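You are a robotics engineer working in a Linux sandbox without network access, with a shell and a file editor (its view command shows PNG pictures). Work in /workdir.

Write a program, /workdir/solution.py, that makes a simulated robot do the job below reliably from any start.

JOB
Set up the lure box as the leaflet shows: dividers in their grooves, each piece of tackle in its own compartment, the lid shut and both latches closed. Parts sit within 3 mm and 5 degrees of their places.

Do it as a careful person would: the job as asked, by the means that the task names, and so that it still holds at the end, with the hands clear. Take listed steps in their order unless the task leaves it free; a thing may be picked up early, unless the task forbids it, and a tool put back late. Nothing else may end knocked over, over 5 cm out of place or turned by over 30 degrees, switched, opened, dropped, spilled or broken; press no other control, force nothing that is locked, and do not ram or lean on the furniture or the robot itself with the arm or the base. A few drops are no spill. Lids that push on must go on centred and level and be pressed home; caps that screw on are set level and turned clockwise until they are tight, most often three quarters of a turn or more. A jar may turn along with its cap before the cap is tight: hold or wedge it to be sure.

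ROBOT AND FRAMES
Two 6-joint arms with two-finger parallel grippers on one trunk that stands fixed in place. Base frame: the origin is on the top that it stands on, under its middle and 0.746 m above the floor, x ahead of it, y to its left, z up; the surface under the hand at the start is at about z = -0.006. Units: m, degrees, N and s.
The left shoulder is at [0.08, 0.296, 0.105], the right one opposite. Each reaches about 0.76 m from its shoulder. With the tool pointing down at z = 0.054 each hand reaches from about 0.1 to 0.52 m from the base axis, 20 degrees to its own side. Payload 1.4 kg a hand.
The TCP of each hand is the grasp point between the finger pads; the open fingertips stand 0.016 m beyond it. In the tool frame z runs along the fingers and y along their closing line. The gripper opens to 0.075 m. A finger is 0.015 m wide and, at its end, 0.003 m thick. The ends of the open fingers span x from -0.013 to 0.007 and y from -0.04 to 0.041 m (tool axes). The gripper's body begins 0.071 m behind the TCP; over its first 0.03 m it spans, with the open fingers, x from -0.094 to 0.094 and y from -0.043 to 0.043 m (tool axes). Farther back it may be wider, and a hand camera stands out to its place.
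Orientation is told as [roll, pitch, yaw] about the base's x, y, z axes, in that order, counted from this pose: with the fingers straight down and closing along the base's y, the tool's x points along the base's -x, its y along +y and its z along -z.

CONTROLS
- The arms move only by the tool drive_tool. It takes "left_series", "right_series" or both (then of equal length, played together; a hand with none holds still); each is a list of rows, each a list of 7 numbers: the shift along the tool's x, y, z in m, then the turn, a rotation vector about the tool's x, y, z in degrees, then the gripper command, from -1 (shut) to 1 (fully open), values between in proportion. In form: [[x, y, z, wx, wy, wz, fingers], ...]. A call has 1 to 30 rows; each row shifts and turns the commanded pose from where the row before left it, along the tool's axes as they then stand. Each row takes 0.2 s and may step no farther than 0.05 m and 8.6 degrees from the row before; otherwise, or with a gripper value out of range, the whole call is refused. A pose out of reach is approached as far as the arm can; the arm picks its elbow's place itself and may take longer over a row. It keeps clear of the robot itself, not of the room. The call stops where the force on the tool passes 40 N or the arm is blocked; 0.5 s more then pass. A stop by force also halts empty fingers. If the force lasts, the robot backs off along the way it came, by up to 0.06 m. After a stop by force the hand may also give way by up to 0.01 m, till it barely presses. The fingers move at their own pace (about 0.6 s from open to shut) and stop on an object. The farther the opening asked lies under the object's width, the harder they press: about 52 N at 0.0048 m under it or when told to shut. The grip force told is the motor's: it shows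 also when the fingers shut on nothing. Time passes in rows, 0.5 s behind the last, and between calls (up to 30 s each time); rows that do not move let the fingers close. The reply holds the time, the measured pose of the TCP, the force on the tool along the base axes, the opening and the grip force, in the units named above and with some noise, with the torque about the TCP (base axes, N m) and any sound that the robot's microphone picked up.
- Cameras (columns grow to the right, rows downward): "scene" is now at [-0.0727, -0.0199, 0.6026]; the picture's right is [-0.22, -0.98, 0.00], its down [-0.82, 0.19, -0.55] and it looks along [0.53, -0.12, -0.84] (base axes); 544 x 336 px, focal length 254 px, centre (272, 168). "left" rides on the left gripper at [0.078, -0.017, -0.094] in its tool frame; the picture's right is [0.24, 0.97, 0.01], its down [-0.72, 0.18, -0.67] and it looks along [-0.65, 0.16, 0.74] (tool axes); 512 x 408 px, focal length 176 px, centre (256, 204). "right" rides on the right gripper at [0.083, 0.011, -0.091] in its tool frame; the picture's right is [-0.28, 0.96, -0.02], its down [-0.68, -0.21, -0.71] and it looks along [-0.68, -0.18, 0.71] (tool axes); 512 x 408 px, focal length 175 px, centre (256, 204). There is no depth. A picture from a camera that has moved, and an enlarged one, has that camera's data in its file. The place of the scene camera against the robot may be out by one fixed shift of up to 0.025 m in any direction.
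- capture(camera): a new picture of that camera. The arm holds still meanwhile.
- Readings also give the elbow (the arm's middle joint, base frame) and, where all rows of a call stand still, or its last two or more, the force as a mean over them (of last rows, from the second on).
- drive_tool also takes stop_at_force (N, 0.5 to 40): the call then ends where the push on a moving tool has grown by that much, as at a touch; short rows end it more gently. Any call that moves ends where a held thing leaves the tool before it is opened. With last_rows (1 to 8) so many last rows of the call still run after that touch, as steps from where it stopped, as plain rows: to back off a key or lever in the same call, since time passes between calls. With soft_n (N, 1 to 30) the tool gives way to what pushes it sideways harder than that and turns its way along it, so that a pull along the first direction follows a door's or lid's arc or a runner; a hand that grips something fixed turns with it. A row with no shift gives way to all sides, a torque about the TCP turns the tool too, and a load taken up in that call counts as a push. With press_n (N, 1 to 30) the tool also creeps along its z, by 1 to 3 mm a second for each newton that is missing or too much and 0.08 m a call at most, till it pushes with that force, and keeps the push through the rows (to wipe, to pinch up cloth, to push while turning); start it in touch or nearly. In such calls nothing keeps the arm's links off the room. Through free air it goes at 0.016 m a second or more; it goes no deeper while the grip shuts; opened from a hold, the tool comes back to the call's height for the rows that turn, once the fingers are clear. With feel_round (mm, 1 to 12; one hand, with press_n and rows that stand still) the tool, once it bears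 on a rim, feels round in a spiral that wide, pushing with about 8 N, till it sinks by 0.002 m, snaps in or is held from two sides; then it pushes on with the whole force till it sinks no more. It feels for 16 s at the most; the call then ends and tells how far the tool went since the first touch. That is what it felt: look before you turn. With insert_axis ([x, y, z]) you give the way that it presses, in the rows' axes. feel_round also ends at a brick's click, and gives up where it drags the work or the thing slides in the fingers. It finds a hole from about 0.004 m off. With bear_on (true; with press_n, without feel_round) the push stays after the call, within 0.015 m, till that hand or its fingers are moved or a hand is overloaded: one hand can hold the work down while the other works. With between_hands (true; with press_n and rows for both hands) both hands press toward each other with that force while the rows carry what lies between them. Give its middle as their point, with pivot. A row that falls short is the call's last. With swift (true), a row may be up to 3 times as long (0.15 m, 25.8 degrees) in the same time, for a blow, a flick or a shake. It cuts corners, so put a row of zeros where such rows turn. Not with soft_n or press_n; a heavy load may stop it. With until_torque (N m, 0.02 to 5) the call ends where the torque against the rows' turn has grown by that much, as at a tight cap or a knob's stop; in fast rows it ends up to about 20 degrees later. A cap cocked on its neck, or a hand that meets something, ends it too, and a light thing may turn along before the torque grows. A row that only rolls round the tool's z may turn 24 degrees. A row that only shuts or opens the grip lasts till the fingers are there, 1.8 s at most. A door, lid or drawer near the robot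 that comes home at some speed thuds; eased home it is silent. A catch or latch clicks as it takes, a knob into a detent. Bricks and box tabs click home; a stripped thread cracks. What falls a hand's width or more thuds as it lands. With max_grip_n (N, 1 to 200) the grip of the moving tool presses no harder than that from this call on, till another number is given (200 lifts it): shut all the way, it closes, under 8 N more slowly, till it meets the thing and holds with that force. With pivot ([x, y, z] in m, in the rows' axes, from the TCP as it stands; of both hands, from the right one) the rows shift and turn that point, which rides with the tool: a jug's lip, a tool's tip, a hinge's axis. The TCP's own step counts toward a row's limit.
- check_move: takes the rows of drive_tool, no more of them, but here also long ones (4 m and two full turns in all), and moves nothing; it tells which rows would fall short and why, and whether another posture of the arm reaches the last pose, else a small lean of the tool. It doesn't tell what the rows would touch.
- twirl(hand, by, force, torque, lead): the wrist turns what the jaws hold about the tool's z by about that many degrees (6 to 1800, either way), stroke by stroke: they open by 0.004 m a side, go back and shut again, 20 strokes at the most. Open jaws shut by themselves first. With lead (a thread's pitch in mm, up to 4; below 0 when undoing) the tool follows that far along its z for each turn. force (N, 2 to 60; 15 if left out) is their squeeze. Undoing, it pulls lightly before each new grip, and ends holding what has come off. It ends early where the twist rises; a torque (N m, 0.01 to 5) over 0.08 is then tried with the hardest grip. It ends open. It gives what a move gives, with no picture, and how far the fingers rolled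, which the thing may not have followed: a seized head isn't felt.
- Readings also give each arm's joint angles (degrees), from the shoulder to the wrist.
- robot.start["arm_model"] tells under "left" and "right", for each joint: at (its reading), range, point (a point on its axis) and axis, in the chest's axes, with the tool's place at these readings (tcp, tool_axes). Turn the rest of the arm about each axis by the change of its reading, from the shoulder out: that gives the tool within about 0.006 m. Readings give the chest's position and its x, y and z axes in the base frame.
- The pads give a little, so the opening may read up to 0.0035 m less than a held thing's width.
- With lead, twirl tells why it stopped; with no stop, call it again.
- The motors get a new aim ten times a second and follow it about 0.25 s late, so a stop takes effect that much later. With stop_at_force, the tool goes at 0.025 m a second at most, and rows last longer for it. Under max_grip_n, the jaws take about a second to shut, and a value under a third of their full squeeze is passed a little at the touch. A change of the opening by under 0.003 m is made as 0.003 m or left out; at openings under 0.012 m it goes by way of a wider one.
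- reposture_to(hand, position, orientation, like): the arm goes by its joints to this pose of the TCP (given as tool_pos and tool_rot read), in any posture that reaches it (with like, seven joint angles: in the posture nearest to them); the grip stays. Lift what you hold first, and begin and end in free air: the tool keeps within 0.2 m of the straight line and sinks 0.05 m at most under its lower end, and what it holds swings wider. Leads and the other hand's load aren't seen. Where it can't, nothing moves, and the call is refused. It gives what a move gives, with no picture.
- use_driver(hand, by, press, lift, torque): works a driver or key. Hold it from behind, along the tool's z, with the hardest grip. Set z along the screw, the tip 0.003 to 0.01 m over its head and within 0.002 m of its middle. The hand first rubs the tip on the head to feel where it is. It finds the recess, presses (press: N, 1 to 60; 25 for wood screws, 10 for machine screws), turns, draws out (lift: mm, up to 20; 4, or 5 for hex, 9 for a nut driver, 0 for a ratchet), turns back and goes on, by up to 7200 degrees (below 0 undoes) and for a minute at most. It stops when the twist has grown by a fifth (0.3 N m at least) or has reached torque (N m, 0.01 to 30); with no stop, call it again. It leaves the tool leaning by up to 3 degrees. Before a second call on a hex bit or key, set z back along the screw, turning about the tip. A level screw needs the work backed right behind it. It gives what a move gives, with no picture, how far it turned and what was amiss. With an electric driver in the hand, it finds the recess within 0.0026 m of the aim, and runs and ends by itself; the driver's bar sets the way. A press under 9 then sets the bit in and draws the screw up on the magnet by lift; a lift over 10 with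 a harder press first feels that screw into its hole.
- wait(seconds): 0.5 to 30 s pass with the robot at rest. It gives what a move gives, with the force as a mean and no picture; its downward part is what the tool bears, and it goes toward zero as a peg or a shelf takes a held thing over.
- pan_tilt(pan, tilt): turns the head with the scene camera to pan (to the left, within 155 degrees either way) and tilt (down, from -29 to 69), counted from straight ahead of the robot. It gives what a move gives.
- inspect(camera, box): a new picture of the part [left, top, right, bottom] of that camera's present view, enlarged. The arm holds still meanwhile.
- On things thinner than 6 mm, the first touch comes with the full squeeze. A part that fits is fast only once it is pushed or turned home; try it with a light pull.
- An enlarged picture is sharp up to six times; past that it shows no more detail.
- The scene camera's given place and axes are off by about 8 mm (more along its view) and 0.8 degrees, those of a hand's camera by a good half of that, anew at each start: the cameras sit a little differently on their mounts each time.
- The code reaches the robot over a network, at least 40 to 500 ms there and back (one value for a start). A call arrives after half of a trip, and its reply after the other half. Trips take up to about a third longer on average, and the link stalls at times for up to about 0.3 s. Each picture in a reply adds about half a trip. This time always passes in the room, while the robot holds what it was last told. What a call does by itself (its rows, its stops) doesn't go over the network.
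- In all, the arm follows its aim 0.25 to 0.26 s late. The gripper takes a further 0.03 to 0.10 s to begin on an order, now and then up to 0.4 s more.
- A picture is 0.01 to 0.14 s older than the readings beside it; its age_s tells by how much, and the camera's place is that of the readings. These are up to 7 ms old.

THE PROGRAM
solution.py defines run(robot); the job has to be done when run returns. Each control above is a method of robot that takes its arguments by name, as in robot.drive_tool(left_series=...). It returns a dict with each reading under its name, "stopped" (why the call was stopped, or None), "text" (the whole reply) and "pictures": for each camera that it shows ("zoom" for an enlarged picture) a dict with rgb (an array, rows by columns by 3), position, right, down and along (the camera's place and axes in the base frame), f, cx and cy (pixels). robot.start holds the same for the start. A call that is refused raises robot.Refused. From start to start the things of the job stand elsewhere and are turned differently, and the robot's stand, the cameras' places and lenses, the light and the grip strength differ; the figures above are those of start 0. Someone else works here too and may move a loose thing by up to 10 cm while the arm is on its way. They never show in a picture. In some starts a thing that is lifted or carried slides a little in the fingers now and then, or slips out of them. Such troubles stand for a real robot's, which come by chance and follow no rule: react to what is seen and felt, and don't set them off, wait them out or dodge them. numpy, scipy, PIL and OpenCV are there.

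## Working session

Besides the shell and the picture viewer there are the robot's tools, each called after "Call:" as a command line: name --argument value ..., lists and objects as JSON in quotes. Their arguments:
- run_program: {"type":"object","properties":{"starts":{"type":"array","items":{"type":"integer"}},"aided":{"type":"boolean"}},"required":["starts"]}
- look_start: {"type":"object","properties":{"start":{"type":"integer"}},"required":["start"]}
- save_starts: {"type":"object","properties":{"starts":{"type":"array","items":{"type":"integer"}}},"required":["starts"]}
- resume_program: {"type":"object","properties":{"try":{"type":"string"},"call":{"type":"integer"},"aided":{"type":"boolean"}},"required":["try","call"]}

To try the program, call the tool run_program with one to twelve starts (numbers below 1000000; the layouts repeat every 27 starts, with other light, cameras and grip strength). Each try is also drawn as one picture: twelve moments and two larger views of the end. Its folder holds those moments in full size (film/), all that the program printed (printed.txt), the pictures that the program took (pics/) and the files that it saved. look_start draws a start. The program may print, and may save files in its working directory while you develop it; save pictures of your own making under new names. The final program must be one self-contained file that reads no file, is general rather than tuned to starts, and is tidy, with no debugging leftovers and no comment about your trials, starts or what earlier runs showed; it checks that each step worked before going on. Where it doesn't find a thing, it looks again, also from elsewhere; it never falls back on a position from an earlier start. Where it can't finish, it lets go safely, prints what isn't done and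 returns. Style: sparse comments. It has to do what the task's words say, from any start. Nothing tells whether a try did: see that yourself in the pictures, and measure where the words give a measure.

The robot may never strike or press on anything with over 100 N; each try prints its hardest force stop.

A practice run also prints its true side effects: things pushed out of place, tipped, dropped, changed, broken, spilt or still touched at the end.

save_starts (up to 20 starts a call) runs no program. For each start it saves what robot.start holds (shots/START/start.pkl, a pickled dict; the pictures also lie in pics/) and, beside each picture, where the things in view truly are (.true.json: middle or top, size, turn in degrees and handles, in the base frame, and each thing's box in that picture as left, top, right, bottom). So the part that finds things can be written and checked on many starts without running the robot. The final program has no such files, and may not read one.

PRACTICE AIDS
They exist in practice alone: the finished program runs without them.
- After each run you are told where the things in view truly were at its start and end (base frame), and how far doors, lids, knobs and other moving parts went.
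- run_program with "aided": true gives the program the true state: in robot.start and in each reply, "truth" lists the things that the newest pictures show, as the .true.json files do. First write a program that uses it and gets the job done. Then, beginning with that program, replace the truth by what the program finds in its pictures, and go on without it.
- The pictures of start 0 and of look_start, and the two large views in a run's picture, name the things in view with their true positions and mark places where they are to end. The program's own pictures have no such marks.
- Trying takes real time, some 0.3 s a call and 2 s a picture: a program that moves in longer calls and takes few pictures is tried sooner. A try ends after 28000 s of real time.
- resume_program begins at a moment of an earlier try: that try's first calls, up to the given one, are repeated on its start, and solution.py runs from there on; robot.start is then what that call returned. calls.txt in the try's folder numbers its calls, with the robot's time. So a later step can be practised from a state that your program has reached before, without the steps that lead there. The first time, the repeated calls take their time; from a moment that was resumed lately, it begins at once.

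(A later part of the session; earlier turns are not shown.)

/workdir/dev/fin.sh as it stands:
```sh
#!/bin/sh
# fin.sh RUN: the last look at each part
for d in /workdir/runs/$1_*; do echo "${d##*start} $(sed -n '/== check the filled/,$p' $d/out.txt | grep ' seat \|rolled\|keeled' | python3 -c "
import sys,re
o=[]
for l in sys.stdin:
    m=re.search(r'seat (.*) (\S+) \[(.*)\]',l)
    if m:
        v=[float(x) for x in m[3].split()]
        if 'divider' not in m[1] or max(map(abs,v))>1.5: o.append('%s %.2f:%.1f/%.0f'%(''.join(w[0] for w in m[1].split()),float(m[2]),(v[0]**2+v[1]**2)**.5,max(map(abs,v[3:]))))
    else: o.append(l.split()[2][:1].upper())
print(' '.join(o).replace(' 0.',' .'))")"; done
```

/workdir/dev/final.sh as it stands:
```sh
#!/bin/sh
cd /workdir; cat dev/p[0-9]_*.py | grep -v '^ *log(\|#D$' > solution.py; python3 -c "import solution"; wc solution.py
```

Call:
run_program --starts '[550,553,554,555,556,557,558,559,560,561]'

```text
start 550: the program ran to its end; ended at 1447 s after 783 calls; force stops 0; side effects: none; picture: runs/072_start550/film.png
truly, at the start (base frame, m): lure box middle [0.332, -0.058, 0.018], turned -45.0 degrees; divider middle [0.398, -0.317, 0.021], turned -8.0 degrees; divider middle [0.431, -0.322, 0.021], turned -8.0 degrees; divider middle [0.465, -0.327, 0.021], turned -8.0 degrees; divider middle [0.499, -0.332, 0.021], turned -8.0 degrees; divider middle [0.532, -0.336, 0.021], turned -8.0 degrees; divider middle [0.566, -0.341, 0.021], turned -8.0 degrees; split shot tub middle [0.499, -0.202, 0.01], turned -178.0 degrees; round bobber middle [0.652, -0.364, 0.013], turned 139.0 degrees; swivel tub middle [0.296, -0.335, 0.01], turned -121.0 degrees; leader spool middle [0.174, -0.187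, 0.005], turned 37.0 degrees; small crankbait middle [0.038, -0.096, 0.005], turned 31.0 degrees; small crankbait middle [0.216, 0.207, 0.005], turned 123.0 degrees; small crankbait middle [0.18, 0.101, 0.005], turned 47.0 degrees; divider block middle [0.481, -0.329, 0.005], turned -8.0 degrees; right lure box latch middle [0.313, -0.184, 0.024], turned to 70.0 degrees (shut 0.0, open 70.0)
truly, at the end (base frame, m): lure box middle [0.34, -0.051, 0.018], turned -45.0 degrees; divider middle [0.282, -0.047, 0.019], turned -45.0 degrees; divider middle [0.313, -0.078, 0.019], turned 135.0 degrees; divider middle [0.344, -0.109, 0.019], turned -45.0 degrees; divider middle [0.251, -0.015, 0.019], turned 135.0 degrees; divider middle [0.341, 0.012, 0.019], turned -45.0 degrees; divider middle [0.403, -0.051, 0.019], turned -45.0 degrees; round bobber middle [0.235, 0.0, 0.017], turned -8.0 degrees; split shot tub middle [0.266, -0.031, 0.014], turned 136.0 degrees; round bobber middle [0.297, -0.064, 0.017], turned -101.0 degrees; swivel tub middle [0.329, -0.095, 0.014], turned 13.0 degrees; leader spool middle [0.375, -0.142, 0.009], turned 81.0 degrees; small crankbait middle [0.31, 0.042, 0.009], turned -45.0 degrees; small crankbait middle [0.371, -0.022, 0.009], turned -46.0 degrees; small crankbait middle [0.433, -0.084, 0.009], turned -46.0 degrees
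truly, parts that move: right lure box latch turns from 0 (shut) to 70 (open) degrees: 70 at the start, -0 to 70 on the way, -0 at the end; lure box lid turns from 0 (shut) to 130 (open) degrees: 130 at the start, 92.8 to 130 on the way, 92.8 at the end; left lure box latch turns from 0 (shut) to 70 (open) degrees: 70 at the start, -0 to 70 on the way, -0 at the end
END 1447 213 264

start 553: the program ran to its end; ended at 1384 s after 694 calls; force stops 0; side effects: none; picture: runs/072_start553/film.png
truly, at the start (base frame, m): lure box middle [0.312, -0.281, 0.022], turned -93.0 degrees; divider middle [0.099, -0.456, 0.025], turned -113.0 degrees; divider middle [0.085, -0.487, 0.025], turned -113.0 degrees; divider middle [0.072, -0.519, 0.025], turned -113.0 degrees; divider middle [0.058, -0.55, 0.025], turned -113.0 degrees; divider middle [0.045, -0.581, 0.025], turned -113.0 degrees; divider middle [0.031, -0.612, 0.025], turned -113.0 degrees; round bobber middle [0.44, -0.44, 0.016], turned -3.0 degrees; split shot tub middle [0.362, -0.509, 0.013], turned 66.0 degrees; round bobber middle [0.195, -0.445, 0.016], turned 80.0 degrees; swivel tub middle [0.2, -0.08, 0.013], turned 85.0 degrees; leader spool middle [0.258, -0.509, 0.008], turned -5.0 degrees; small crankbait middle [0.336, -0.091, 0.008], turned -166.0 degrees; small crankbait middle [0.131, -0.19, 0.008], turned 41.0 degrees; small crankbait middle [0.254, 0.047, 0.008], turned 117.0 degrees; lure box lid middle [0.459, -0.289, 0.11], turned to 130.0 degrees (shut 0.0, open 130.0)
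truly, at the end (base frame, m): lure box middle [0.333, -0.289, 0.022], turned -93.0 degrees; divider middle [0.297, -0.243, 0.023], turned -93.0 degrees; divider middle [0.299, -0.199, 0.023], turned 87.0 degrees; divider middle [0.292, -0.331, 0.023], turned 87.0 degrees; divider middle [0.38, -0.247, 0.023], turned -93.0 degrees; divider middle [0.294, -0.287, 0.023], turned -93.0 degrees; divider middle [0.375, -0.335, 0.023], turned -93.0 degrees; round bobber middle [0.299, -0.176, 0.02], turned 117.0 degrees; split shot tub middle [0.298, -0.221, 0.017], turned 153.0 degrees; round bobber middle [0.295, -0.264, 0.02], turned -43.0 degrees; swivel tub middle [0.292, -0.307, 0.017], turned -8.0 degrees; leader spool middle [0.291, -0.375, 0.012], turned -8.0 degrees; small crankbait middle [0.381, -0.205, 0.012], turned -93.0 degrees; small crankbait middle [0.376, -0.291, 0.012], turned -92.0 degrees; small crankbait middle [0.371, -0.379, 0.012], turned -93.0 degrees; lead weight middle [0.385, 0.264, 0.011], turned -127.0 degrees
truly, parts that move: lure box lid turns from 0 (shut) to 130 (open) degrees: 130 at the start, 96.5 to 130 on the way, 96.5 at the end; right lure box latch turns from 0 (shut) to 70 (open) degrees: 70 at the start, -0 to 70 on the way, -0 at the end; left lure box latch turns from 0 (shut) to 70 (open) degrees: 70 at the start, -0 to 70 on the way, -0 at the end
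END 1410 231 264

start 554: the program ran to its end; ended at 1155 s after 666 calls; force stops 0; side effects: none; picture: runs/072_start554/film.png
truly, at the start (base frame, m): lure box middle [0.365, -0.132, 0.02], turned -49.0 degrees; divider middle [0.353, -0.404, 0.023], turned -50.0 degrees; divider middle [0.366, -0.436, 0.023], turned -50.0 degrees; divider middle [0.397, -0.455, 0.023], turned -50.0 degrees; divider middle [0.419, -0.481, 0.023], turned -50.0 degrees; divider middle [0.44, -0.506, 0.023], turned -50.0 degrees; divider middle [0.463, -0.533, 0.023], turned -50.0 degrees; round bobber middle [0.561, -0.323, 0.014], turned 123.0 degrees; split shot tub middle [0.227, 0.006, 0.011], turned 20.0 degrees; round bobber middle [0.519, -0.439, 0.014], turned 95.0 degrees; swivel tub middle [0.649, -0.326, 0.011], turned 152.0 degrees; leader spool middle [0.228, -0.378, 0.006], turned 114.0 degrees; small crankbait middle [0.094, -0.071, 0.006], turned -152.0 degrees; small crankbait middle [0.231, 0.112, 0.006], turned -171.0 degrees; small crankbait middle [0.156, -0.218, 0.006], turned 2.0 degrees; lure box lid middle [0.476, -0.036, 0.108], turned to 130.0 degrees (shut 0.0, open 130.0)
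truly, at the end (base frame, m): lure box middle [0.366, -0.13, 0.02], turned -49.0 degrees; divider middle [0.366, -0.188, 0.021], turned -49.0 degrees; divider middle [0.371, -0.067, 0.021], turned -49.0 degrees; divider middle [0.279, -0.089, 0.021], turned -49.0 degrees; divider middle [0.308, -0.122, 0.021], turned 131.0 degrees; divider middle [0.337, -0.155, 0.021], turned 131.0 degrees; divider middle [0.429, -0.133, 0.021], turned -49.0 degrees; round bobber middle [0.264, -0.072, 0.018], turned -105.0 degrees; split shot tub middle [0.294, -0.106, 0.015], turned -29.0 degrees; round bobber middle [0.323, -0.138, 0.018], turned -134.0 degrees; swivel tub middle [0.352, -0.171, 0.015], turned 105.0 degrees; leader spool middle [0.395, -0.221, 0.01], turned 155.0 degrees; small crankbait middle [0.342, -0.035, 0.01], turned -49.0 degrees; small crankbait middle [0.399, -0.102, 0.01], turned -50.0 degrees; small crankbait middle [0.456, -0.168, 0.01], turned -50.0 degrees
truly, parts that move: lure box lid turns from 0 (shut) to 130 (open) degrees: 130 at the start, 96.4 to 130 on the way, 96.4 at the end; right lure box latch turns from 0 (shut) to 70 (open) degrees: 70 at the start, -0 to 70 on the way, -0 at the end; left lure box latch turns from 0 (shut) to 70 (open) degrees: 70 at the start, -0 to 70 on the way, -0 at the end
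END 1226 147 352

start 555: the program ran to its end; ended at 2333 s after 1148 calls; force stops 0; side effects: none; picture: runs/072_start555/film.png
truly, at the start (base frame, m): lure box middle [0.332, -0.118, 0.013], turned -38.0 degrees; divider middle [0.422, -0.283, 0.016], turned -31.0 degrees; divider middle [0.451, -0.3, 0.016], turned -31.0 degrees; divider middle [0.48, -0.318, 0.016], turned -31.0 degrees; divider middle [0.509, -0.336, 0.016], turned -31.0 degrees; divider middle [0.538, -0.353, 0.016], turned -31.0 degrees; divider middle [0.567, -0.371, 0.016], turned -31.0 degrees; round bobber middle [0.223, -0.231, 0.008], turned -156.0 degrees; split shot tub middle [0.127, 0.075, 0.005], turned -57.0 degrees; round bobber middle [0.147, -0.239, 0.008], turned -139.0 degrees; swivel tub middle [0.537, -0.235, 0.005], turned -10.0 degrees; leader spool middle [0.427, -0.527, 0.0], turned 37.0 degrees; small crankbait middle [0.361, 0.073, 0.0], turned 115.0 degrees; small crankbait middle [0.175, 0.166, 0.0], turned -122.0 degrees; small crankbait middle [0.091, -0.15, 0.0], turned -87.0 degrees; right lure box latch middle [0.329, -0.245, 0.019], turned to 70.0 degrees (shut 0.0, open 70.0)
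truly, at the end (base frame, m): lure box middle [0.328, -0.113, 0.013], turned -38.0 degrees; divider middle [0.236, -0.089, 0.014], turned -38.0 degrees; divider middle [0.27, -0.116, 0.014], turned -38.0 degrees; divider middle [0.305, -0.143, 0.014], turned -38.0 degrees; divider middle [0.321, -0.05, 0.014], turned -37.0 degrees; divider middle [0.34, -0.17, 0.014], turned 142.0 degrees; divider middle [0.391, -0.103, 0.014], turned -38.0 degrees; round bobber middle [0.218, -0.076, 0.012], turned 166.0 degrees; split shot tub middle [0.253, -0.103, 0.009], turned 175.0 degrees; round bobber middle [0.288, -0.13, 0.012], turned -162.0 degrees; swivel tub middle [0.322, -0.156, 0.009], turned -46.0 degrees; leader spool middle [0.375, -0.197, 0.004], turned 43.0 degrees; small crankbait middle [0.287, -0.025, 0.004], turned -36.0 degrees; small crankbait middle [0.356, -0.078, 0.004], turned -36.0 degrees; small crankbait middle [0.425, -0.133, 0.004], turned -38.0 degrees
truly, parts that move: right lure box latch turns from 0 (shut) to 70 (open) degrees: 70 at the start, -0 to 70 on the way, -0 at the end; lure box lid turns from 0 (shut) to 130 (open) degrees: 130 at the start, 92.2 to 130 on the way, 92.2 at the end; left lure box latch turns from 0 (shut) to 70 (open) degrees: 70 at the start, -0 to 70 on the way, -0 at the end
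END 2726 875 353

start 556: the program ran to its end; ended at 1300 s after 818 calls; force stops 0; side effects: none; picture: runs/072_start556/film.png
truly, at the start (base frame, m): lure box middle [0.314, -0.123, 0.014], turned -63.0 degrees; divider middle [0.227, -0.36, 0.017], turned -88.0 degrees; divider middle [0.242, -0.393, 0.017], turned -88.0 degrees; divider middle [0.244, -0.427, 0.017], turned -88.0 degrees; divider middle [0.245, -0.461, 0.017], turned -88.0 degrees; divider middle [0.262, -0.494, 0.017], turned -89.0 degrees; divider middle [0.247, -0.529, 0.017], turned -88.0 degrees; round bobber middle [0.044, -0.085, 0.008], turned -6.0 degrees; split shot tub middle [0.389, -0.494, 0.005], turned -177.0 degrees; round bobber middle [0.189, -0.185, 0.008], turned -149.0 degrees; swivel tub middle [0.436, -0.277, 0.005], turned 96.0 degrees; leader spool middle [0.52, -0.49, 0.0], turned -42.0 degrees; small crankbait middle [0.165, 0.09, 0.0], turned -20.0 degrees; small crankbait middle [0.275, 0.15, 0.0], turned 28.0 degrees; small crankbait middle [0.063, 0.14, 0.0], turned -164.0 degrees; divider block middle [0.244, -0.443, 0.0], turned -88.0 degrees
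truly, at the end (base frame, m): lure box middle [0.315, -0.122, 0.014], turned -63.0 degrees; divider middle [0.375, -0.141, 0.015], turned -63.0 degrees; divider middle [0.24, -0.061, 0.015], turned -63.0 degrees; divider middle [0.26, -0.1, 0.015], turned -63.0 degrees; divider middle [0.28, -0.139, 0.015], turned -63.0 degrees; divider middle [0.334, -0.062, 0.015], turned -63.0 degrees; divider middle [0.3, -0.178, 0.015], turned -63.0 degrees; round bobber middle [0.23, -0.04, 0.012], turned -10.0 degrees; split shot tub middle [0.249, -0.081, 0.009], turned -60.0 degrees; round bobber middle [0.268, -0.12, 0.012], turned -35.0 degrees; swivel tub middle [0.289, -0.158, 0.009], turned 33.0 degrees; leader spool middle [0.322, -0.217, 0.004], turned -15.0 degrees; small crankbait middle [0.312, -0.025, 0.004], turned -63.0 degrees; small crankbait middle [0.352, -0.101, 0.004], turned -62.0 degrees; small crankbait middle [0.392, -0.181, 0.004], turned -63.0 degrees; pine post middle [-0.119, -0.832, 0.008], turned -141.0 degrees
truly, parts that move: right lure box latch turns from 0 (shut) to 70 (open) degrees: 70 at the start, -0 to 70 on the way, -0 at the end; left lure box latch turns from 0 (shut) to 70 (open) degrees: 70 at the start, -0 to 70 on the way, -0 at the end; lure box lid turns from 0 (shut) to 130 (open) degrees: 130 at the start, -0 to 130 on the way, -0 at the end
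END 1331 206 402

start 557: the program ran to its end; ended at 1293 s after 747 calls; force stops 0; side effects: none; picture: runs/072_start557/film.png
truly, at the start (base frame, m): lure box middle [0.427, -0.153, 0.018], turned -35.0 degrees; divider middle [0.547, -0.318, 0.021], turned -59.0 degrees; divider middle [0.565, -0.347, 0.021], turned -59.0 degrees; divider middle [0.582, -0.376, 0.021], turned -59.0 degrees; divider middle [0.6, -0.405, 0.021], turned -59.0 degrees; divider middle [0.617, -0.434, 0.021], turned -59.0 degrees; divider middle [0.635, -0.463, 0.021], turned -59.0 degrees; round bobber middle [0.358, -0.334, 0.012], turned -66.0 degrees; split shot tub middle [0.628, -0.214, 0.009], turned -109.0 degrees; round bobber middle [0.632, -0.304, 0.012], turned -78.0 degrees; swivel tub middle [0.112, -0.038, 0.009], turned -148.0 degrees; leader spool middle [0.723, -0.367, 0.004], turned -51.0 degrees; small crankbait middle [0.295, 0.037, 0.004], turned -35.0 degrees; small crankbait middle [0.183, 0.03, 0.004], turned -118.0 degrees; small crankbait middle [0.17, -0.16, 0.004], turned 86.0 degrees; lure box lid middle [0.512, -0.033, 0.107], turned to 130.0 degrees (shut 0.0, open 130.0)
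truly, at the end (base frame, m): lure box middle [0.43, -0.149, 0.018], turned -36.0 degrees; divider middle [0.336, -0.129, 0.019], turned -36.0 degrees; divider middle [0.372, -0.155, 0.019], turned -36.0 degrees; divider middle [0.408, -0.18, 0.019], turned -36.0 degrees; divider middle [0.444, -0.206, 0.019], turned -36.0 degrees; divider middle [0.421, -0.087, 0.019], turned -36.0 degrees; divider middle [0.492, -0.138, 0.019], turned -36.0 degrees; round bobber middle [0.318, -0.117, 0.016], turned 79.0 degrees; split shot tub middle [0.353, -0.141, 0.013], turned -157.0 degrees; round bobber middle [0.39, -0.168, 0.016], turned -143.0 degrees; swivel tub middle [0.425, -0.193, 0.013], turned 117.0 degrees; leader spool middle [0.48, -0.232, 0.008], turned 20.0 degrees; small crankbait middle [0.384, -0.063, 0.008], turned -36.0 degrees; small crankbait middle [0.456, -0.114, 0.008], turned -35.0 degrees; small crankbait middle [0.527, -0.165, 0.008], turned -36.0 degrees
truly, parts that move: lure box lid turns from 0 (shut) to 130 (open) degrees: 130 at the start, 82.4 to 130 on the way, 82.4 at the end; left lure box latch turns from 0 (shut) to 70 (open) degrees: 70 at the start, -0 to 70 on the way, -0 at the end; right lure box latch turns from 0 (shut) to 70 (open) degrees: 70 at the start, -0 to 70 on the way, -0 at the end
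END 1404 237 354

start 558: the program ran to its end; ended at 1118 s after 645 calls; force stops 0; side effects: none; picture: runs/072_start558/film.png
truly, at the start (base frame, m): lure box middle [0.322, -0.122, 0.018], turned -31.0 degrees; divider middle [0.44, -0.276, 0.021], turned -32.0 degrees; divider middle [0.469, -0.294, 0.021], turned -32.0 degrees; divider middle [0.498, -0.312, 0.021], turned -32.0 degrees; divider middle [0.527, -0.33, 0.021], turned -32.0 degrees; divider middle [0.556, -0.348, 0.021], turned -32.0 degrees; divider middle [0.588, -0.357, 0.021], turned -32.0 degrees; round bobber middle [0.577, -0.271, 0.012], turned -55.0 degrees; split shot tub middle [0.153, -0.18, 0.009], turned -27.0 degrees; round bobber middle [0.507, -0.202, 0.012], turned -48.0 degrees; swivel tub middle [0.561, -0.191, 0.009], turned 6.0 degrees; leader spool middle [0.461, -0.468, 0.004], turned -102.0 degrees; small crankbait middle [0.158, 0.064, 0.004], turned 6.0 degrees; small crankbait middle [0.06, -0.109, 0.004], turned -95.0 degrees; small crankbait middle [0.198, 0.121, 0.004], turned -41.0 degrees; right lure box latch middle [0.334, -0.249, 0.023], turned to 70.0 degrees (shut 0.0, open 70.0)
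truly, at the end (base frame, m): lure box middle [0.323, -0.12, 0.018], turned -31.0 degrees; divider middle [0.228, -0.107, 0.019], turned -31.0 degrees; divider middle [0.265, -0.13, 0.019], turned -31.0 degrees; divider middle [0.304, -0.153, 0.019], turned -31.0 degrees; divider middle [0.309, -0.059, 0.019], turned -31.0 degrees; divider middle [0.341, -0.175, 0.019], turned 149.0 degrees; divider middle [0.384, -0.104, 0.019], turned -31.0 degrees; round bobber middle [0.208, -0.098, 0.016], turned 93.0 degrees; split shot tub middle [0.247, -0.12, 0.013], turned -58.0 degrees; round bobber middle [0.285, -0.142, 0.016], turned -78.0 degrees; swivel tub middle [0.322, -0.164, 0.013], turned -41.0 degrees; leader spool middle [0.379, -0.198, 0.008], turned -103.0 degrees; small crankbait middle [0.27, -0.039, 0.008], turned -31.0 degrees; small crankbait middle [0.347, -0.084, 0.008], turned -31.0 degrees; small crankbait middle [0.421, -0.128, 0.008], turned -32.0 degrees
truly, parts that move: right lure box latch turns from 0 (shut) to 70 (open) degrees: 70 at the start, -0 to 70 on the way, -0 at the end; lure box lid turns from 0 (shut) to 130 (open) degrees: 130 at the start, 60 to 130 on the way, 60 at the end; left lure box latch turns from 0 (shut) to 70 (open) degrees: 70 at the start, -0 to 70 on the way, -0 at the end
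END 1122 142 354

start 559: the program ran to its end; ended at 1124 s after 649 calls; force stops 0; side effects: none; picture: runs/072_start559/film.png
truly, at the start (base frame, m): lure box middle [0.402, -0.096, 0.015], turned -41.0 degrees; divider middle [0.352, -0.399, 0.018], turned -14.0 degrees; divider middle [0.385, -0.407, 0.018], turned -14.0 degrees; divider middle [0.418, -0.416, 0.018], turned -14.0 degrees; divider middle [0.451, -0.425, 0.018], turned -14.0 degrees; divider middle [0.484, -0.433, 0.018], turned -14.0 degrees; divider middle [0.517, -0.441, 0.018], turned -14.0 degrees; round bobber middle [0.241, -0.28, 0.01], turned 146.0 degrees; split shot tub middle [0.583, -0.297, 0.007], turned 122.0 degrees; round bobber middle [0.246, -0.217, 0.01], turned 85.0 degrees; swivel tub middle [0.106, -0.151, 0.007], turned 3.0 degrees; leader spool middle [0.575, -0.367, 0.002], turned 2.0 degrees; small crankbait middle [0.129, 0.009, 0.002], turned -36.0 degrees; small crankbait middle [0.23, -0.156, 0.002], turned 16.0 degrees; small crankbait middle [0.221, 0.0, 0.002], turned -74.0 degrees; right lure box latch middle [0.392, -0.223, 0.021], turned to 70.0 degrees (shut 0.0, open 70.0)
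truly, at the end (base frame, m): lure box middle [0.403, -0.097, 0.015], turned -40.0 degrees; divider middle [0.31, -0.07, 0.016], turned 140.0 degrees; divider middle [0.344, -0.097, 0.016], turned 140.0 degrees; divider middle [0.412, -0.155, 0.016], turned 140.0 degrees; divider middle [0.378, -0.127, 0.016], turned -40.0 degrees; divider middle [0.398, -0.034, 0.016], turned 140.0 degrees; divider middle [0.465, -0.091, 0.016], turned 140.0 degrees; round bobber middle [0.293, -0.056, 0.014], turned -120.0 degrees; split shot tub middle [0.328, -0.084, 0.011], turned 81.0 degrees; round bobber middle [0.362, -0.112, 0.014], turned 44.0 degrees; swivel tub middle [0.395, -0.139, 0.011], turned -84.0 degrees; leader spool middle [0.447, -0.183, 0.006], turned 51.0 degrees; small crankbait middle [0.364, -0.006, 0.006], turned -41.0 degrees; small crankbait middle [0.431, -0.064, 0.006], turned -42.0 degrees; small crankbait middle [0.498, -0.12, 0.006], turned -40.0 degrees
truly, parts that move: right lure box latch turns from 0 (shut) to 70 (open) degrees: 70 at the start, 0 to 70 on the way, -0 at the end; lure box lid turns from 0 (shut) to 130 (open) degrees: 130 at the start, 92.3 to 130 on the way, 92.3 at the end; left lure box latch turns from 0 (shut) to 70 (open) degrees: 70 at the start, -0 to 70 on the way, -0 at the end
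END 1244 176 354

start 560: the program ran to its end; ended at 1249 s after 791 calls; force stops 0; side effects: none; picture: runs/072_start560/film.png
truly, at the start (base frame, m): lure box middle [0.412, -0.153, 0.021], turned -32.0 degrees; divider middle [0.38, -0.331, 0.024], turned -40.0 degrees; divider middle [0.407, -0.353, 0.024], turned -40.0 degrees; divider middle [0.433, -0.375, 0.024], turned -40.0 degrees; divider middle [0.459, -0.397, 0.024], turned -40.0 degrees; divider middle [0.484, -0.418, 0.024], turned -40.0 degrees; divider middle [0.511, -0.441, 0.024], turned -40.0 degrees; round bobber middle [0.242, 0.104, 0.015], turned 142.0 degrees; split shot tub middle [0.51, -0.565, 0.012], turned 133.0 degrees; round bobber middle [0.263, -0.265, 0.015], turned -63.0 degrees; swivel tub middle [0.648, -0.281, 0.012], turned 120.0 degrees; leader spool middle [0.716, -0.367, 0.007], turned 110.0 degrees; small crankbait middle [0.33, 0.075, 0.007], turned -116.0 degrees; small crankbait middle [0.199, -0.124, 0.007], turned 6.0 degrees; small crankbait middle [0.218, -0.339, 0.007], turned -140.0 degrees; lure box lid middle [0.489, -0.028, 0.109], turned to 130.0 degrees (shut 0.0, open 130.0)
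truly, at the end (base frame, m): lure box middle [0.413, -0.152, 0.021], turned -31.0 degrees; divider middle [0.355, -0.162, 0.022], turned -32.0 degrees; divider middle [0.393, -0.185, 0.022], turned -31.0 degrees; divider middle [0.318, -0.139, 0.022], turned -32.0 degrees; divider middle [0.431, -0.208, 0.022], turned -32.0 degrees; divider middle [0.399, -0.09, 0.022], turned -32.0 degrees; divider middle [0.474, -0.136, 0.022], turned -32.0 degrees; round bobber middle [0.299, -0.128, 0.019], turned 110.0 degrees; split shot tub middle [0.338, -0.149, 0.016], turned 102.0 degrees; round bobber middle [0.375, -0.173, 0.019], turned -95.0 degrees; swivel tub middle [0.412, -0.196, 0.016], turned 59.0 degrees; leader spool middle [0.469, -0.23, 0.011], turned 168.0 degrees; small crankbait middle [0.362, -0.069, 0.011], turned -31.0 degrees; small crankbait middle [0.436, -0.115, 0.011], turned -31.0 degrees; small crankbait middle [0.512, -0.16, 0.011], turned -30.0 degrees
truly, parts that move: lure box lid turns from 0 (shut) to 130 (open) degrees: 130 at the start, 71.2 to 130 on the way, 71.2 at the end; right lure box latch turns from 0 (shut) to 70 (open) degrees: 70 at the start, -0 to 70 on the way, -0 at the end; left lure box latch turns from 0 (shut) to 70 (open) degrees: 70 at the start, -0 to 70 on the way, -0 at the end
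END 1286 172 355

start 561: the program ran to its end; ended at 1264 s after 768 calls; force stops 0; side effects: none; picture: runs/072_start561/film.png
truly, at the start (base frame, m): lure box middle [0.294, -0.147, 0.02], turned -54.0 degrees; divider middle [0.252, -0.384, 0.023], turned -54.0 degrees; divider middle [0.272, -0.411, 0.023], turned -54.0 degrees; divider middle [0.292, -0.439, 0.023], turned -54.0 degrees; divider middle [0.312, -0.467, 0.023], turned -54.0 degrees; divider middle [0.331, -0.494, 0.023], turned -54.0 degrees; divider middle [0.351, -0.522, 0.023], turned -54.0 degrees; round bobber middle [0.441, -0.255, 0.014], turned 104.0 degrees; split shot tub middle [0.478, -0.527, 0.011], turned -98.0 degrees; round bobber middle [0.202, -0.338, 0.014], turned -139.0 degrees; swivel tub middle [0.468, -0.41, 0.011], turned 105.0 degrees; leader spool middle [0.146, -0.208, 0.006], turned 175.0 degrees; small crankbait middle [0.336, 0.04, 0.006], turned -35.0 degrees; small crankbait middle [0.146, 0.035, 0.006], turned -51.0 degrees; small crankbait middle [0.064, 0.126, 0.006], turned -43.0 degrees; divider block middle [0.301, -0.452, 0.006], turned -54.0 degrees
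truly, at the end (base frame, m): lure box middle [0.295, -0.147, 0.02], turned -53.0 degrees; divider middle [0.238, -0.135, 0.021], turned 127.0 degrees; divider middle [0.29, -0.205, 0.021], turned -53.0 degrees; divider middle [0.211, -0.099, 0.021], turned 127.0 degrees; divider middle [0.264, -0.17, 0.021], turned 127.0 degrees; divider middle [0.357, -0.155, 0.021], turned -53.0 degrees; divider middle [0.305, -0.084, 0.021], turned -53.0 degrees; round bobber middle [0.197, -0.081, 0.018], turned -69.0 degrees; split shot tub middle [0.224, -0.117, 0.015], turned -152.0 degrees; round bobber middle [0.251, -0.151, 0.018], turned 122.0 degrees; swivel tub middle [0.277, -0.187, 0.015], turned -128.0 degrees; leader spool middle [0.316, -0.24, 0.01], turned -163.0 degrees; small crankbait middle [0.277, -0.05, 0.01], turned -53.0 degrees; small crankbait middle [0.329, -0.122, 0.01], turned -51.0 degrees; small crankbait middle [0.382, -0.192, 0.01], turned -54.0 degrees
truly, parts that move: lure box lid turns from 0 (shut) to 130 (open) degrees: 130 at the start, 82.4 to 130 on the way, 82.4 at the end; right lure box latch turns from 0 (shut) to 70 (open) degrees: 70 at the start, -0 to 70 on the way, -0 at the end; left lure box latch turns from 0 (shut) to 70 (open) degrees: 70 at the start, -0 to 70 on the way, -0 at the end
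END 1249 165 354
```

```bash
cd /workdir && sh dev/final.sh; python3 dev/st.py 072 2>&1 | cut -c1-900; sh dev/fin.sh 072 2>&1
```

```text
  2855  18443 144397 solution.py
550 780 | d5@163 SLIDE:rack  | rb@243 T:red bobber is not where it was+ many | yb@373 T: not get hold of yellow bobber many | sl@726 H:thud | ll@749 H:click+
553 691 | bb@600 SLIDE:box 8 | sl@631 H:thud | ll@657 H:click+
554 663 | st@340 T:swivel tub is not where it was many | sl@613 H:thud | ll@635 H:click+
555 1145 | oc@418 SLIDE:box 8 STOPPED:anded pose is now measured one LOST: T:crankbait slipped from fingers many | bb@1056 SLIDE:box 7 | sl@1089 H:thud | ll@1114 H:click+
556 815 | d6@216 SLIDE:rack  | wc@614 T: crankbait is not where it was | sl@756 H:thud | ll@782 H:click+
557 744 | d5@160 SLIDE:rack  | ls@462 NO:+ | bb@657 SLIDE:rack  | sl@691 H:thud | ll@713 H:click+
558 642 | sl@585 H:thud | ll@611 H:click+
559 646 | d6@201 SLIDE:rack  | sl@593 H:thud | ll@615 H:click+
560 788 | wc@586 T: crankbait is not where it was many | sl@731 H:thud | ll@757 H:click+
561 765 | sl@702 H:thud | ll@732 H:click+
550 d .78:0.3/1 d .48:0.5/0 d .53:0.3/0 d .62:0.1/0 rb .67:0.9/0 sst .59:0.9/0 yb .60:1.5/0 st .55:1.4/0 ls .40:0.8/0 oc .52:1.0/0 bc .55:0.6/0 wc .58:1.1/0
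553 d .41:0.4/0 rb .62:1.2/0 sst .55:0.4/0 yb .54:1.3/0 st .49:1.7/0 ls .35:1.5/0 oc .51:0.5/0 bc .55:1.7/1 wc .62:0.7/0
554 d .45:0.9/0 rb .56:0.6/0 sst .50:0.4/0 yb .55:0.3/0 st .51:1.3/0 ls .31:1.1/0 oc .60:0.8/1 bc .53:0.5/0 wc .53:0.4/1
555 d .52:0.5/0 d .46:1.2/0 rb .64:0.5/0 sst .62:1.0/0 yb .63:0.5/0 st .61:0.7/0 ls .29:0.8/0 oc .52:0.3/2 bc .57:0.6/2 wc .59:0.4/0
556 rb .58:1.4/0 sst .64:0.5/0 yb .49:1.7/0 st .58:0.8/0 ls .32:2.1/0 oc .45:1.2/1 bc .45:3.2/0 wc .47:0.8/0 bc .48:3.0/0 bc .42:1.1/0 bc .44:2.8/1 bc .46:2.9/1 bc .41:0.9/1
557 d .46:0.5/0 d .61:0.2/0 d .67:0.2/0 rb .66:0.2/0 sst .63:1.4/0 yb .66:0.6/0 st .53:1.0/0 ls .33:0.3/0 oc .54:0.4/0 bc .55:0.6/1 wc .55:1.1/0
558 d .59:0.2/0 d .48:0.5/0 rb .60:1.7/0 sst .60:0.8/0 yb .57:0.5/0 st .54:0.1/0 ls .37:0.9/0 oc .54:0.5/0 bc .56:0.8/0 wc .55:0.8/0
559 d .72:0.4/0 rb .63:0.8/0 sst .65:0.0/0 yb .62:0.4/0 st .59:1.7/0 ls .41:1.2/0 oc .59:2.1/0 bc .56:0.4/1 wc .56:1.0/0
560 d .47:0.2/0 rb .62:0.8/0 sst .56:1.6/0 yb .51:1.1/0 st .46:0.7/0 ls .33:1.6/0 oc .51:2.8/0 bc .57:1.3/0 wc .59:1.8/2 oc .54:2.6/0 oc .48:1.7/0 oc .48:2.2/0 oc .50:2.2/0 oc .48:1.5/1
561 d .66:0.1/0 d .59:0.1/0 d .56:0.3/0 d .58:1.0/0 rb .59:1.6/0 sst .53:0.8/0 yb .59:0.6/0 st .41:0.8/0 ls .40:1.0/0 oc .56:1.2/0 bc .59:1.1/2 wc .54:0.3/0
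```

```bash
cd /workdir && sed -n '/== stow the blue/,/== stow the white/p' runs/072_start556/out.txt | tail -14 | cut -c1-170; sed -n '/== check the filled/,/== close the left/p' runs/072_start556/out.txt | cut -c1-170; echo; sed -n '/== check the filled/,/== shut the lid/p' runs/072_start560/out.txt | grep -v divider | cut -c1-170
```

```text
557 840 box right 0.550 0.551 [-1.  -0.   0.   0.   0.   0.1]
558 840 seat blue crankbait 0.465 [ 3.4 -1.3  0.   0.   0.   0.4] 
558 840 plan blue crankbait 14.000 14.000 16.800
559 843 go right [28. 17. 99. 65. -1. 90.] 2 None
560 843 box right 0.568 0.568 [ 0.  -0.3 -0.   0.   0.  -0.1]
561 843 seat blue crankbait 0.465 [ 3.4 -1.1 -0.   0.   0.   0.6] 
561 843 take blue crankbait 14.000 right (0, 0, 0, 0) 14.000 moved [ 0.1 -0.3 -0.   0.   0.  -0. ] 
564 849 rest 0.843 0.938
566 852 gripped None 0.001 18.000 [-0.6, -0.9, 1.1]
568 854 near [0.078 0.101 1.72 ]
569 855 set [-0.264 -0.281  0.383]
572 859 box right 0.563 0.562 [-0.4  0.4  0.   0.   0.   0. ]
573 859 seat blue crankbait 0.426 [ 0.7 -1.1  0.   0.   0.  -0.4] 
573 859 == stow the white crankbait
697 1082 == check the filled box
698 1091 go right [ 29.  13.  81.  86.  -1. -11.] 2 None
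699 1091 box right 0.547 0.547 [ 0.3 -0.1 -0.   0.   0.   0. ]
700 1091 seat divider 0.661 [ 0.2  0.2  1.1 -0.4  0.   0.2] 
701 1091 seat divider 0.532 [-0.5 -0.2 -0.5 -0.3 -0.2  0.4] 
702 1091 seat divider 0.544 [-0.2 -0.4  1.5 -0.3 -0.   0.3] 
703 1091 seat divider 0.507 [ 0.1 -0.1  1.5  0.1 -0.1  0.1] 
704 1091 seat divider 0.440 [ 0.2 -0.2  0.9 -0.2  0.   0.2] 
705 1091 seat divider 0.649 [-0.4 -0.1  1.2  0.   0.1  0.2] 
706 1091 seat red bobber 0.577 [-1.3  0.5  0.   0.   0.  -0. ] 
707 1091 seat split shot tub 0.644 [-0.1 -0.5 -0.1  0.   0.  -0. ] 
708 1091 seat yellow bobber 0.494 [-1.  -1.4  0.1  0.   0.  -0. ] 
709 1091 seat swivel tub 0.577 [-0.8  0.  -0.1  0.   0.  -0. ] 
710 1091 seat leader spool 0.317 [ 0.2  2.1  0.1  0.   0.  -0. ] 
711 1091 seat orange crankbait 0.449 [-1.1 -0.5  0.   0.   0.   0.6] 
712 1091 seat blue crankbait 0.454 [-3.2 -0.3  0.   0.   0.  -0.1] 
713 1091 seat white crankbait 0.467 [-0.2 -0.8  0.   0.   0.  -0.4] 
714 1102 go right [ 16.   2.  92.  81. -42.  20.] 2 None
715 1102 box right 0.563 0.562 [ 0.3  0.6 -0.   0.   0.  -0. ]
716 1102 seat blue crankbait 0.482 [-3.  -0.4  0.   0.   0.  -0.2] 
716 1102 == set the blue crankbait straight
716 1102 plan blue crankbait 14.000 14.000 16.800
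717 1107 go right [28. 17. 98. 65. -1. 92.] 2 None
718 1107 box right 0.551 0.552 [-2.   0.1 -0.1  0.   0.  -0.1]
719 1107 seat blue crankbait 0.420 [-0.9 -0.7  0.   0.   0.  -0.2] 
719 1107 take blue crankbait 14.000 right (0, 0, 0, 0) 14.000 moved [-0.8 -0.  -0.1  0.   0.  -0. ] 
722 1112 rest 0.943 0.940
724 1115 gripped None 0.001 18.000 [-0.9, -2.0, 0.7]
728 1120 near [ 0.536 -0.111  0.968]
729 1121 set [0.495 1.637 0.143]
732 1124 box right 0.543 0.545 [-0.6 -0.  -0.   0.   0.   0.2]
733 1124 seat blue crankbait 0.440 [ 2.5  1.2 -0.   0.   0.  -1.3] 
733 1124 plan blue crankbait 14.000 14.000 16.800
734 1127 go right [28. 17. 98. 65. -1. 92.] 2 None
735 1127 box right 0.559 0.559 [-0.2 -0.6 -0.   0.   0.  -0.2]
736 1127 seat blue crankbait 0.461 [ 2.5  1.5 -0.   0.   0.  -0.8] 
736 1127 take blue crankbait 14.000 right (0, 0, 0, 0) 14.000 moved [-0.1 -0.4  0.   0.   0.   0. ] 
738 1132 rest 0.943 1.284
740 1135 gripped None 0.001 18.000 [2.1, 0.3, 1.3]
744 1140 near [-0.712  0.222  0.86 ]
745 1141 set [0.463 0.163 0.361]
748 1144 box right 0.545 0.547 [-0.5  0.3 -0.   0.   0.   0.1]
749 1144 seat blue crankbait 0.411 [ 0.9 -0.3  0.   0.   0.   0.7] 
749 1144 == put the box back
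749 1144 == put the divider block back
749 1144 == shut the lid
749 1144 stroke lid_stroke 10.769 left (-0.118, 10, 20, 0, -20)
751 1164 go right [-125.    0.   65.   75.    0.    0.] 26 None
752 1167 go left [-36.  24.  62.  73.   1.  28.] 2 None
753 1167 box left 0.598 0.597 [ 0.4  0.2  0.   0.   0.  -0. ]
756 1185 HEARD thud
757 1185 lid 0.390 0.612
757 1185 box left 0.598 0.613 [2.1 0.  0.  0.  0.  0.2]
757 1185 == close the left latch

670 1030 == check the filled box
671 1040 go right [  41.   17.   84.   47.   31. -102.] 2 None
672 1040 box right 0.536 0.537 [ 0.3  0.2 -0.   0.   0.   0.1]
679 1040 seat red bobber 0.623 [-0.8 -0.1  0.   0.   0.  -0. ] 
680 1040 seat split shot tub 0.560 [-0.3  1.6 -0.1  0.   0.   0. ] 
681 1040 seat yellow bobber 0.506 [-0.7  0.8  0.   0.   0.   0. ] 
682 1040 seat swivel tub 0.457 [-0.2  0.7 -0.   0.   0.   0. ] 
683 1040 seat leader spool 0.325 [ 0.3  1.6  0.1  0.   0.  -0. ] 
684 1040 seat orange crankbait 0.512 [-2.8 -0.1  0.   0.   0.   0. ] 
685 1040 seat blue crankbait 0.568 [-0.4  1.2  0.   0.   0.   0.5] 
686 1040 seat white crankbait 0.592 [-0.2  1.8  0.   0.   0.   1.7] 
688 1055 go right [ -4.  -1. 104.  80. -26. 105.] 2 None
689 1055 box right 0.571 0.571 [-0.8  0.5  0.   0.   0.  -0.1]
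690 1055 seat orange crankbait 0.543 [-2.4 -0.9  0.   0.   0.  -0.1] 
690 1055 == set the orange crankbait straight
690 1055 plan orange crankbait 14.000 14.000 16.800
691 1062 go right [31. 31. 78. 72. -0. 63.] 9 None
692 1062 box right 0.564 0.565 [-0.2 -0.1 -0.   0.   0.   0.1]
693 1062 seat orange crankbait 0.479 [-1.5 -0.9  0.   0.   0.  -0.2] 
693 1062 take orange crankbait 14.000 right (0, 0, 0, 0) 14.000 moved [ 0.2 -0.2 -0.   0.   0.   0. ] 
698 1070 rest 0.778 0.943
700 1073 gripped None 0.001 18.000 [-4.2, -2.3, -0.2]
702 1075 near [ 0.07  -0.034  2.031]
703 1076 set [0.82  1.243 0.281]
706 1080 box right 0.497 0.497 [-0.4 -0.3  0.   0.   0.   0. ]
707 1080 seat orange crankbait 0.483 [ 1.4  1.7  0.   0.   0.  -0.3] 
707 1080 plan orange crankbait 14.000 14.000 16.800
708 1083 go right [31. 32. 76. 72. -0. 63.] 2 None
709 1083 box right 0.567 0.569 [ 0.3 -0.1 -0.   0.   0.  -0.1]
710 1083 seat orange crankbait 0.503 [ 1.4  1.7 -0.   0.   0.  -0.3] 
710 1083 take orange crankbait 14.000 right (0, 0, 0, 0) 14.000 moved [ 0.4  0.1 -0.   0.   0.  -0.1] 
713 1089 rest 1.133 1.208
715 1092 gripped None 0.001 18.000 [-3.2, -1.6, 1.2]
720 1098 near [0.069 0.682 1.672]
721 1099 set [ 0.179  0.855 -0.006]
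724 1102 box right 0.498 0.499 [-0.3 -0.1 -0.   0.   0.   0.1]
725 1102 seat orange crankbait 0.483 [ 0.   1.5 -0.   0.   0.   0.6] 
725 1102 == put the box back
725 1102 == shut the lid
```

```bash
cd /workdir && sed -n '/== stow the orange/,/== stow the blue/p' runs/072_start555/out.txt | grep -v " box \| go \| down " | cut -c1-190 | head -110
```

```text
405 602 == stow the orange crankbait
405 602 plan orange crankbait -7.818 14.000 -inf
412 611 stopover -8.849 [ 0.34  -0.4   -0.005]
422 635 rest 0.264 0.356
424 637 gripped None 0.000 2.700 [-0.4, 0.1, 0.5]
425 643 slid [-4.3  5.4 -0.1 -1.1 -1.3  0.4] [7.4, 1.9, 0.4]
428 646 after [ 4.3  5.5 -0.   0.   0.  -0.4]
428 646 plan orange crankbait 9.650 14.000 -inf
435 655 stopover 9.402 [ 0.14   0.    -0.005]
469 700 cal [0.503 0.654 0.569 0.    0.476 0.    0.475 0.511 0.    0.586 0.638]
469 700 cal [0.574 0.56  0.574 0.696 0.587 0.632 0.631 0.696 0.673 0.643 0.653]
469 700 cal [0.574 0.695 0.587 0.63  0.631 0.697 0.672 0.643 0.654 0.57  0.561]
469 700 cal [0.583 0.631 0.631 0.695 0.673 0.643 0.654 0.57  0.56  0.575 0.695]
471 712 keeled 0.306 0.262 -155.003
471 712 found white crankbait [ 0.064 -0.129 -0.005] 160.208 0.847 0.262
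471 712 keeled 0.260 0.184 -155.011
471 712 found white crankbait [ 0.087 -0.109 -0.005] 113.073 0.731 0.184
471 712 keeled 0.303 0.264 -155.006
471 712 found white crankbait [ 0.064 -0.13  -0.005] 160.801 0.848 0.264
471 712 refresh white crankbait False 0.629 0.037
472 712 sight 0.361
472 712 take orange crankbait 9.650 left (-30, -23, 0, 180) 8.176 moved [-2.5  4.   0.3  0.   0.  -0.2] 
474 718 keeled 0.289 0.240 -155.016
474 718 found white crankbait [ 0.067 -0.13  -0.005] -15.983 0.760 0.240
474 718 keeled 0.313 0.237 -47.998
474 718 found white crankbait [ 0.092 -0.107 -0.005] 106.056 0.748 0.237
474 718 keeled 0.322 0.284 127.998
474 718 found white crankbait [ 0.069 -0.125 -0.005] -33.783 0.705 0.284
474 718 refresh white crankbait False -0.636 0.036
475 718 sight 0.332
475 718 take orange crankbait 9.650 left (-30, -23, 0, 180) 9.571 moved [ 0.7 -1.6 -0.   0.   0.   0.2] 
478 728 rest 1.187 1.109
480 731 gripped None 0.001 17.100 [-0.4, 0.5, 1.7]
482 736 STOPPED stopped in row 4 (left hand): the held thing left the tool; the commanded pose is now the measured one
482 736 LOST orange crankbait 0.000 eft joints allow a turn about the tool's z of: [70.0, -170.0]
chest position: [-0.0001, 0.0001, 0.1051]
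chest axes: [[1.0, 0.0, 0.0], [0.0, 1.0, 0.0], [0.0, 0.0, 1.0]]
head pan, tilt: [-17.3, 58.1]
stopped in row 4 (left hand): the held thing left the tool; the commanded pose is now the measured one
482 736 TROUBLE the orange crankbait slipped from the fingers
491 748 keeled 0.093 0.027 -98.001
492 748 keeled 0.127 0.035 -98.024
492 748 perched 0.151 0.035 True [ 0.252 -0.074  0.032] 0.024 139.424 -11.895
492 748 seat orange crankbait 0.035 [-3.3 -1.9 -0.   0.   0.   3.8] 
503 791 keeled 0.273 0.278 127.959
503 791 found orange crankbait [ 0.338  0.079 -0.005] 97.870 0.833 0.278
503 791 keeled 0.136 0.140 -48.000
503 791 found orange crankbait [ 0.337  0.095 -0.005] 106.779 0.809 0.140
503 791 keeled 0.182 0.194 -154.985
503 791 found orange crankbait [ 0.339  0.1   -0.005] 72.399 0.757 0.194
509 798 keeled 0.411 0.214 -154.995
509 798 found orange crankbait [ 0.332  0.058 -0.005] 89.158 0.934 0.411
511 802 plan orange crankbait 4.491 14.000 -inf
517 804 stopover 6.698 [ 0.14   0.    -0.005]
519 809 keeled 0.164 0.109 128.000
519 809 found white crankbait [ 0.095 -0.104 -0.005] 108.292 0.705 0.109
519 809 keeled 0.216 0.122 -155.006
519 809 found white crankbait [ 0.078 -0.178 -0.005] -88.445 0.510 0.122
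520 809 keeled 0.368 0.172 -155.000
520 809 sight 0.368
520 809 take orange crankbait 4.491 left (-45, -23, 0, 180) 6.352 moved [8.2 1.4 0.  0.  0.  0. ] 
522 818 keeled 0.160 0.020 128.006
522 818 found white crankbait [ 0.095 -0.09  -0.005] -50.196 0.577 0.020
522 818 keeled 0.154 0.085 128.000
522 818 found white crankbait [ 0.095 -0.103 -0.005] 109.878 0.568 0.085
522 818 keeled 0.169 0.079 127.994
522 818 found white crankbait [ 0.071 -0.127 -0.005] 125.977 0.520 0.079
523 818 keeled 0.320 0.158 -155.000
523 818 sight 0.158
523 818 keeled 0.197 0.151 -155.205
523 818 found orange crankbait [ 0.331  0.071 -0.005] -86.484 0.991 0.151
523 818 keeled 0.214 0.156 -154.689
523 818 found orange crankbait [ 0.33   0.064 -0.005] -85.298 0.987 0.156
523 818 keeled 0.221 0.177 -154.885
523 818 found orange crankbait [ 0.331  0.062 -0.005] 98.049 0.979 0.177
523 818 take orange crankbait 4.491 left (-45, -23, 0, 180) 6.370 moved [-4.5 -0.7  0.   0.   0.   8.9] 
526 840 rest 0.595 0.648
528 843 gripped None 0.001 18.200 [-0.7, 1.1, 0.3]
533 854 held 0.159 [ 0.5  1.8 -0.7  0.   0.4 -2.9] 
536 868 plan orange crankbait 14.000 14.000 16.800
542 888 keeled 0.403 0.249 -155.073
542 888 sight 0.403
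542 888 take orange crankbait 14.000 right (0, 0, 0, 0) 14.000 moved [ 4.1 -0.8 -0.   0.   0.  -6.4] 
545 893 keeled 0.403 0.211 -155.005
545 893 sight 0.403
545 893 take orange crankbait 14.000 right (0, 0, 0, 0) 14.000 moved [ 0.3 -0.6  0.   0.   0.  -0.6] 
553 901 rest 0.898 0.960
555 904 gripped None 0.001 18.200 [-0.3, -3.4, -0.6]
562 914 held 0.157 [-0.1  0.2  1.1  0.   0.2  1.5] 
565 926 hover [-0.217  0.351 44.49 ]
573 937 near [-0.093 -0.947  0.934]
576 940 set [ 0.031 -0.622 -0.189]
580 943 keeled 0.466 0.205 -154.996
580 943 perched 0.373 0.466 True [ 0.245 -0.055  0.013] 0.005 -36.874 -3.567
580 943 seat orange crankbait 0.466 [ -0.7  -6.8   1.7 -36.   -0.1   0.3] 
580 943 plan orange crankbait 10.550 14.000 3.486
588 984 stopover 12.056 [ 0.14   0.02  -0.005]
591 990 keeled 0.498 0.271 -154.998
591 990 perched 0.278 0.498 True [ 0.237 -0.052  0.022] 0.014 -33.324 -31.102
591 990 seat orange crankbait 0.498 [ -0.7  -6.8   1.7 -36.   -0.2   0.5] 
591 990 take orange crankbait 9.890 left (-22, 23, 0, 0) 9.890 moved [ 0.2 -0.3 -0.2  0.  -0.1  0.1] 
594 1026 rest 1.090 1.345
596 1028 gripped None 0.001 16.700 [-0.4, -0.8, 0.7]
600 1036 held 0.173 [-0.1  1.3  0.9 -0.   5.1 -1.9] 
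603 1047 plan orange crankbait 13.340 14.000 16.008
605 1050 keeled 0.199 0.169 -97.976
605 1050 found white crankbait [ 0.09  -0.159 -0.005] 90.250 0.730 0.169
606 1050 keeled 0.457 0.188 -97.844
606 1050 sight 0.457
606 1050 take orange crankbait 13.340 left (-22, 0, 0, 0) 13.340 moved [4.  0.5 0.  0.  0.  3.9] 
```

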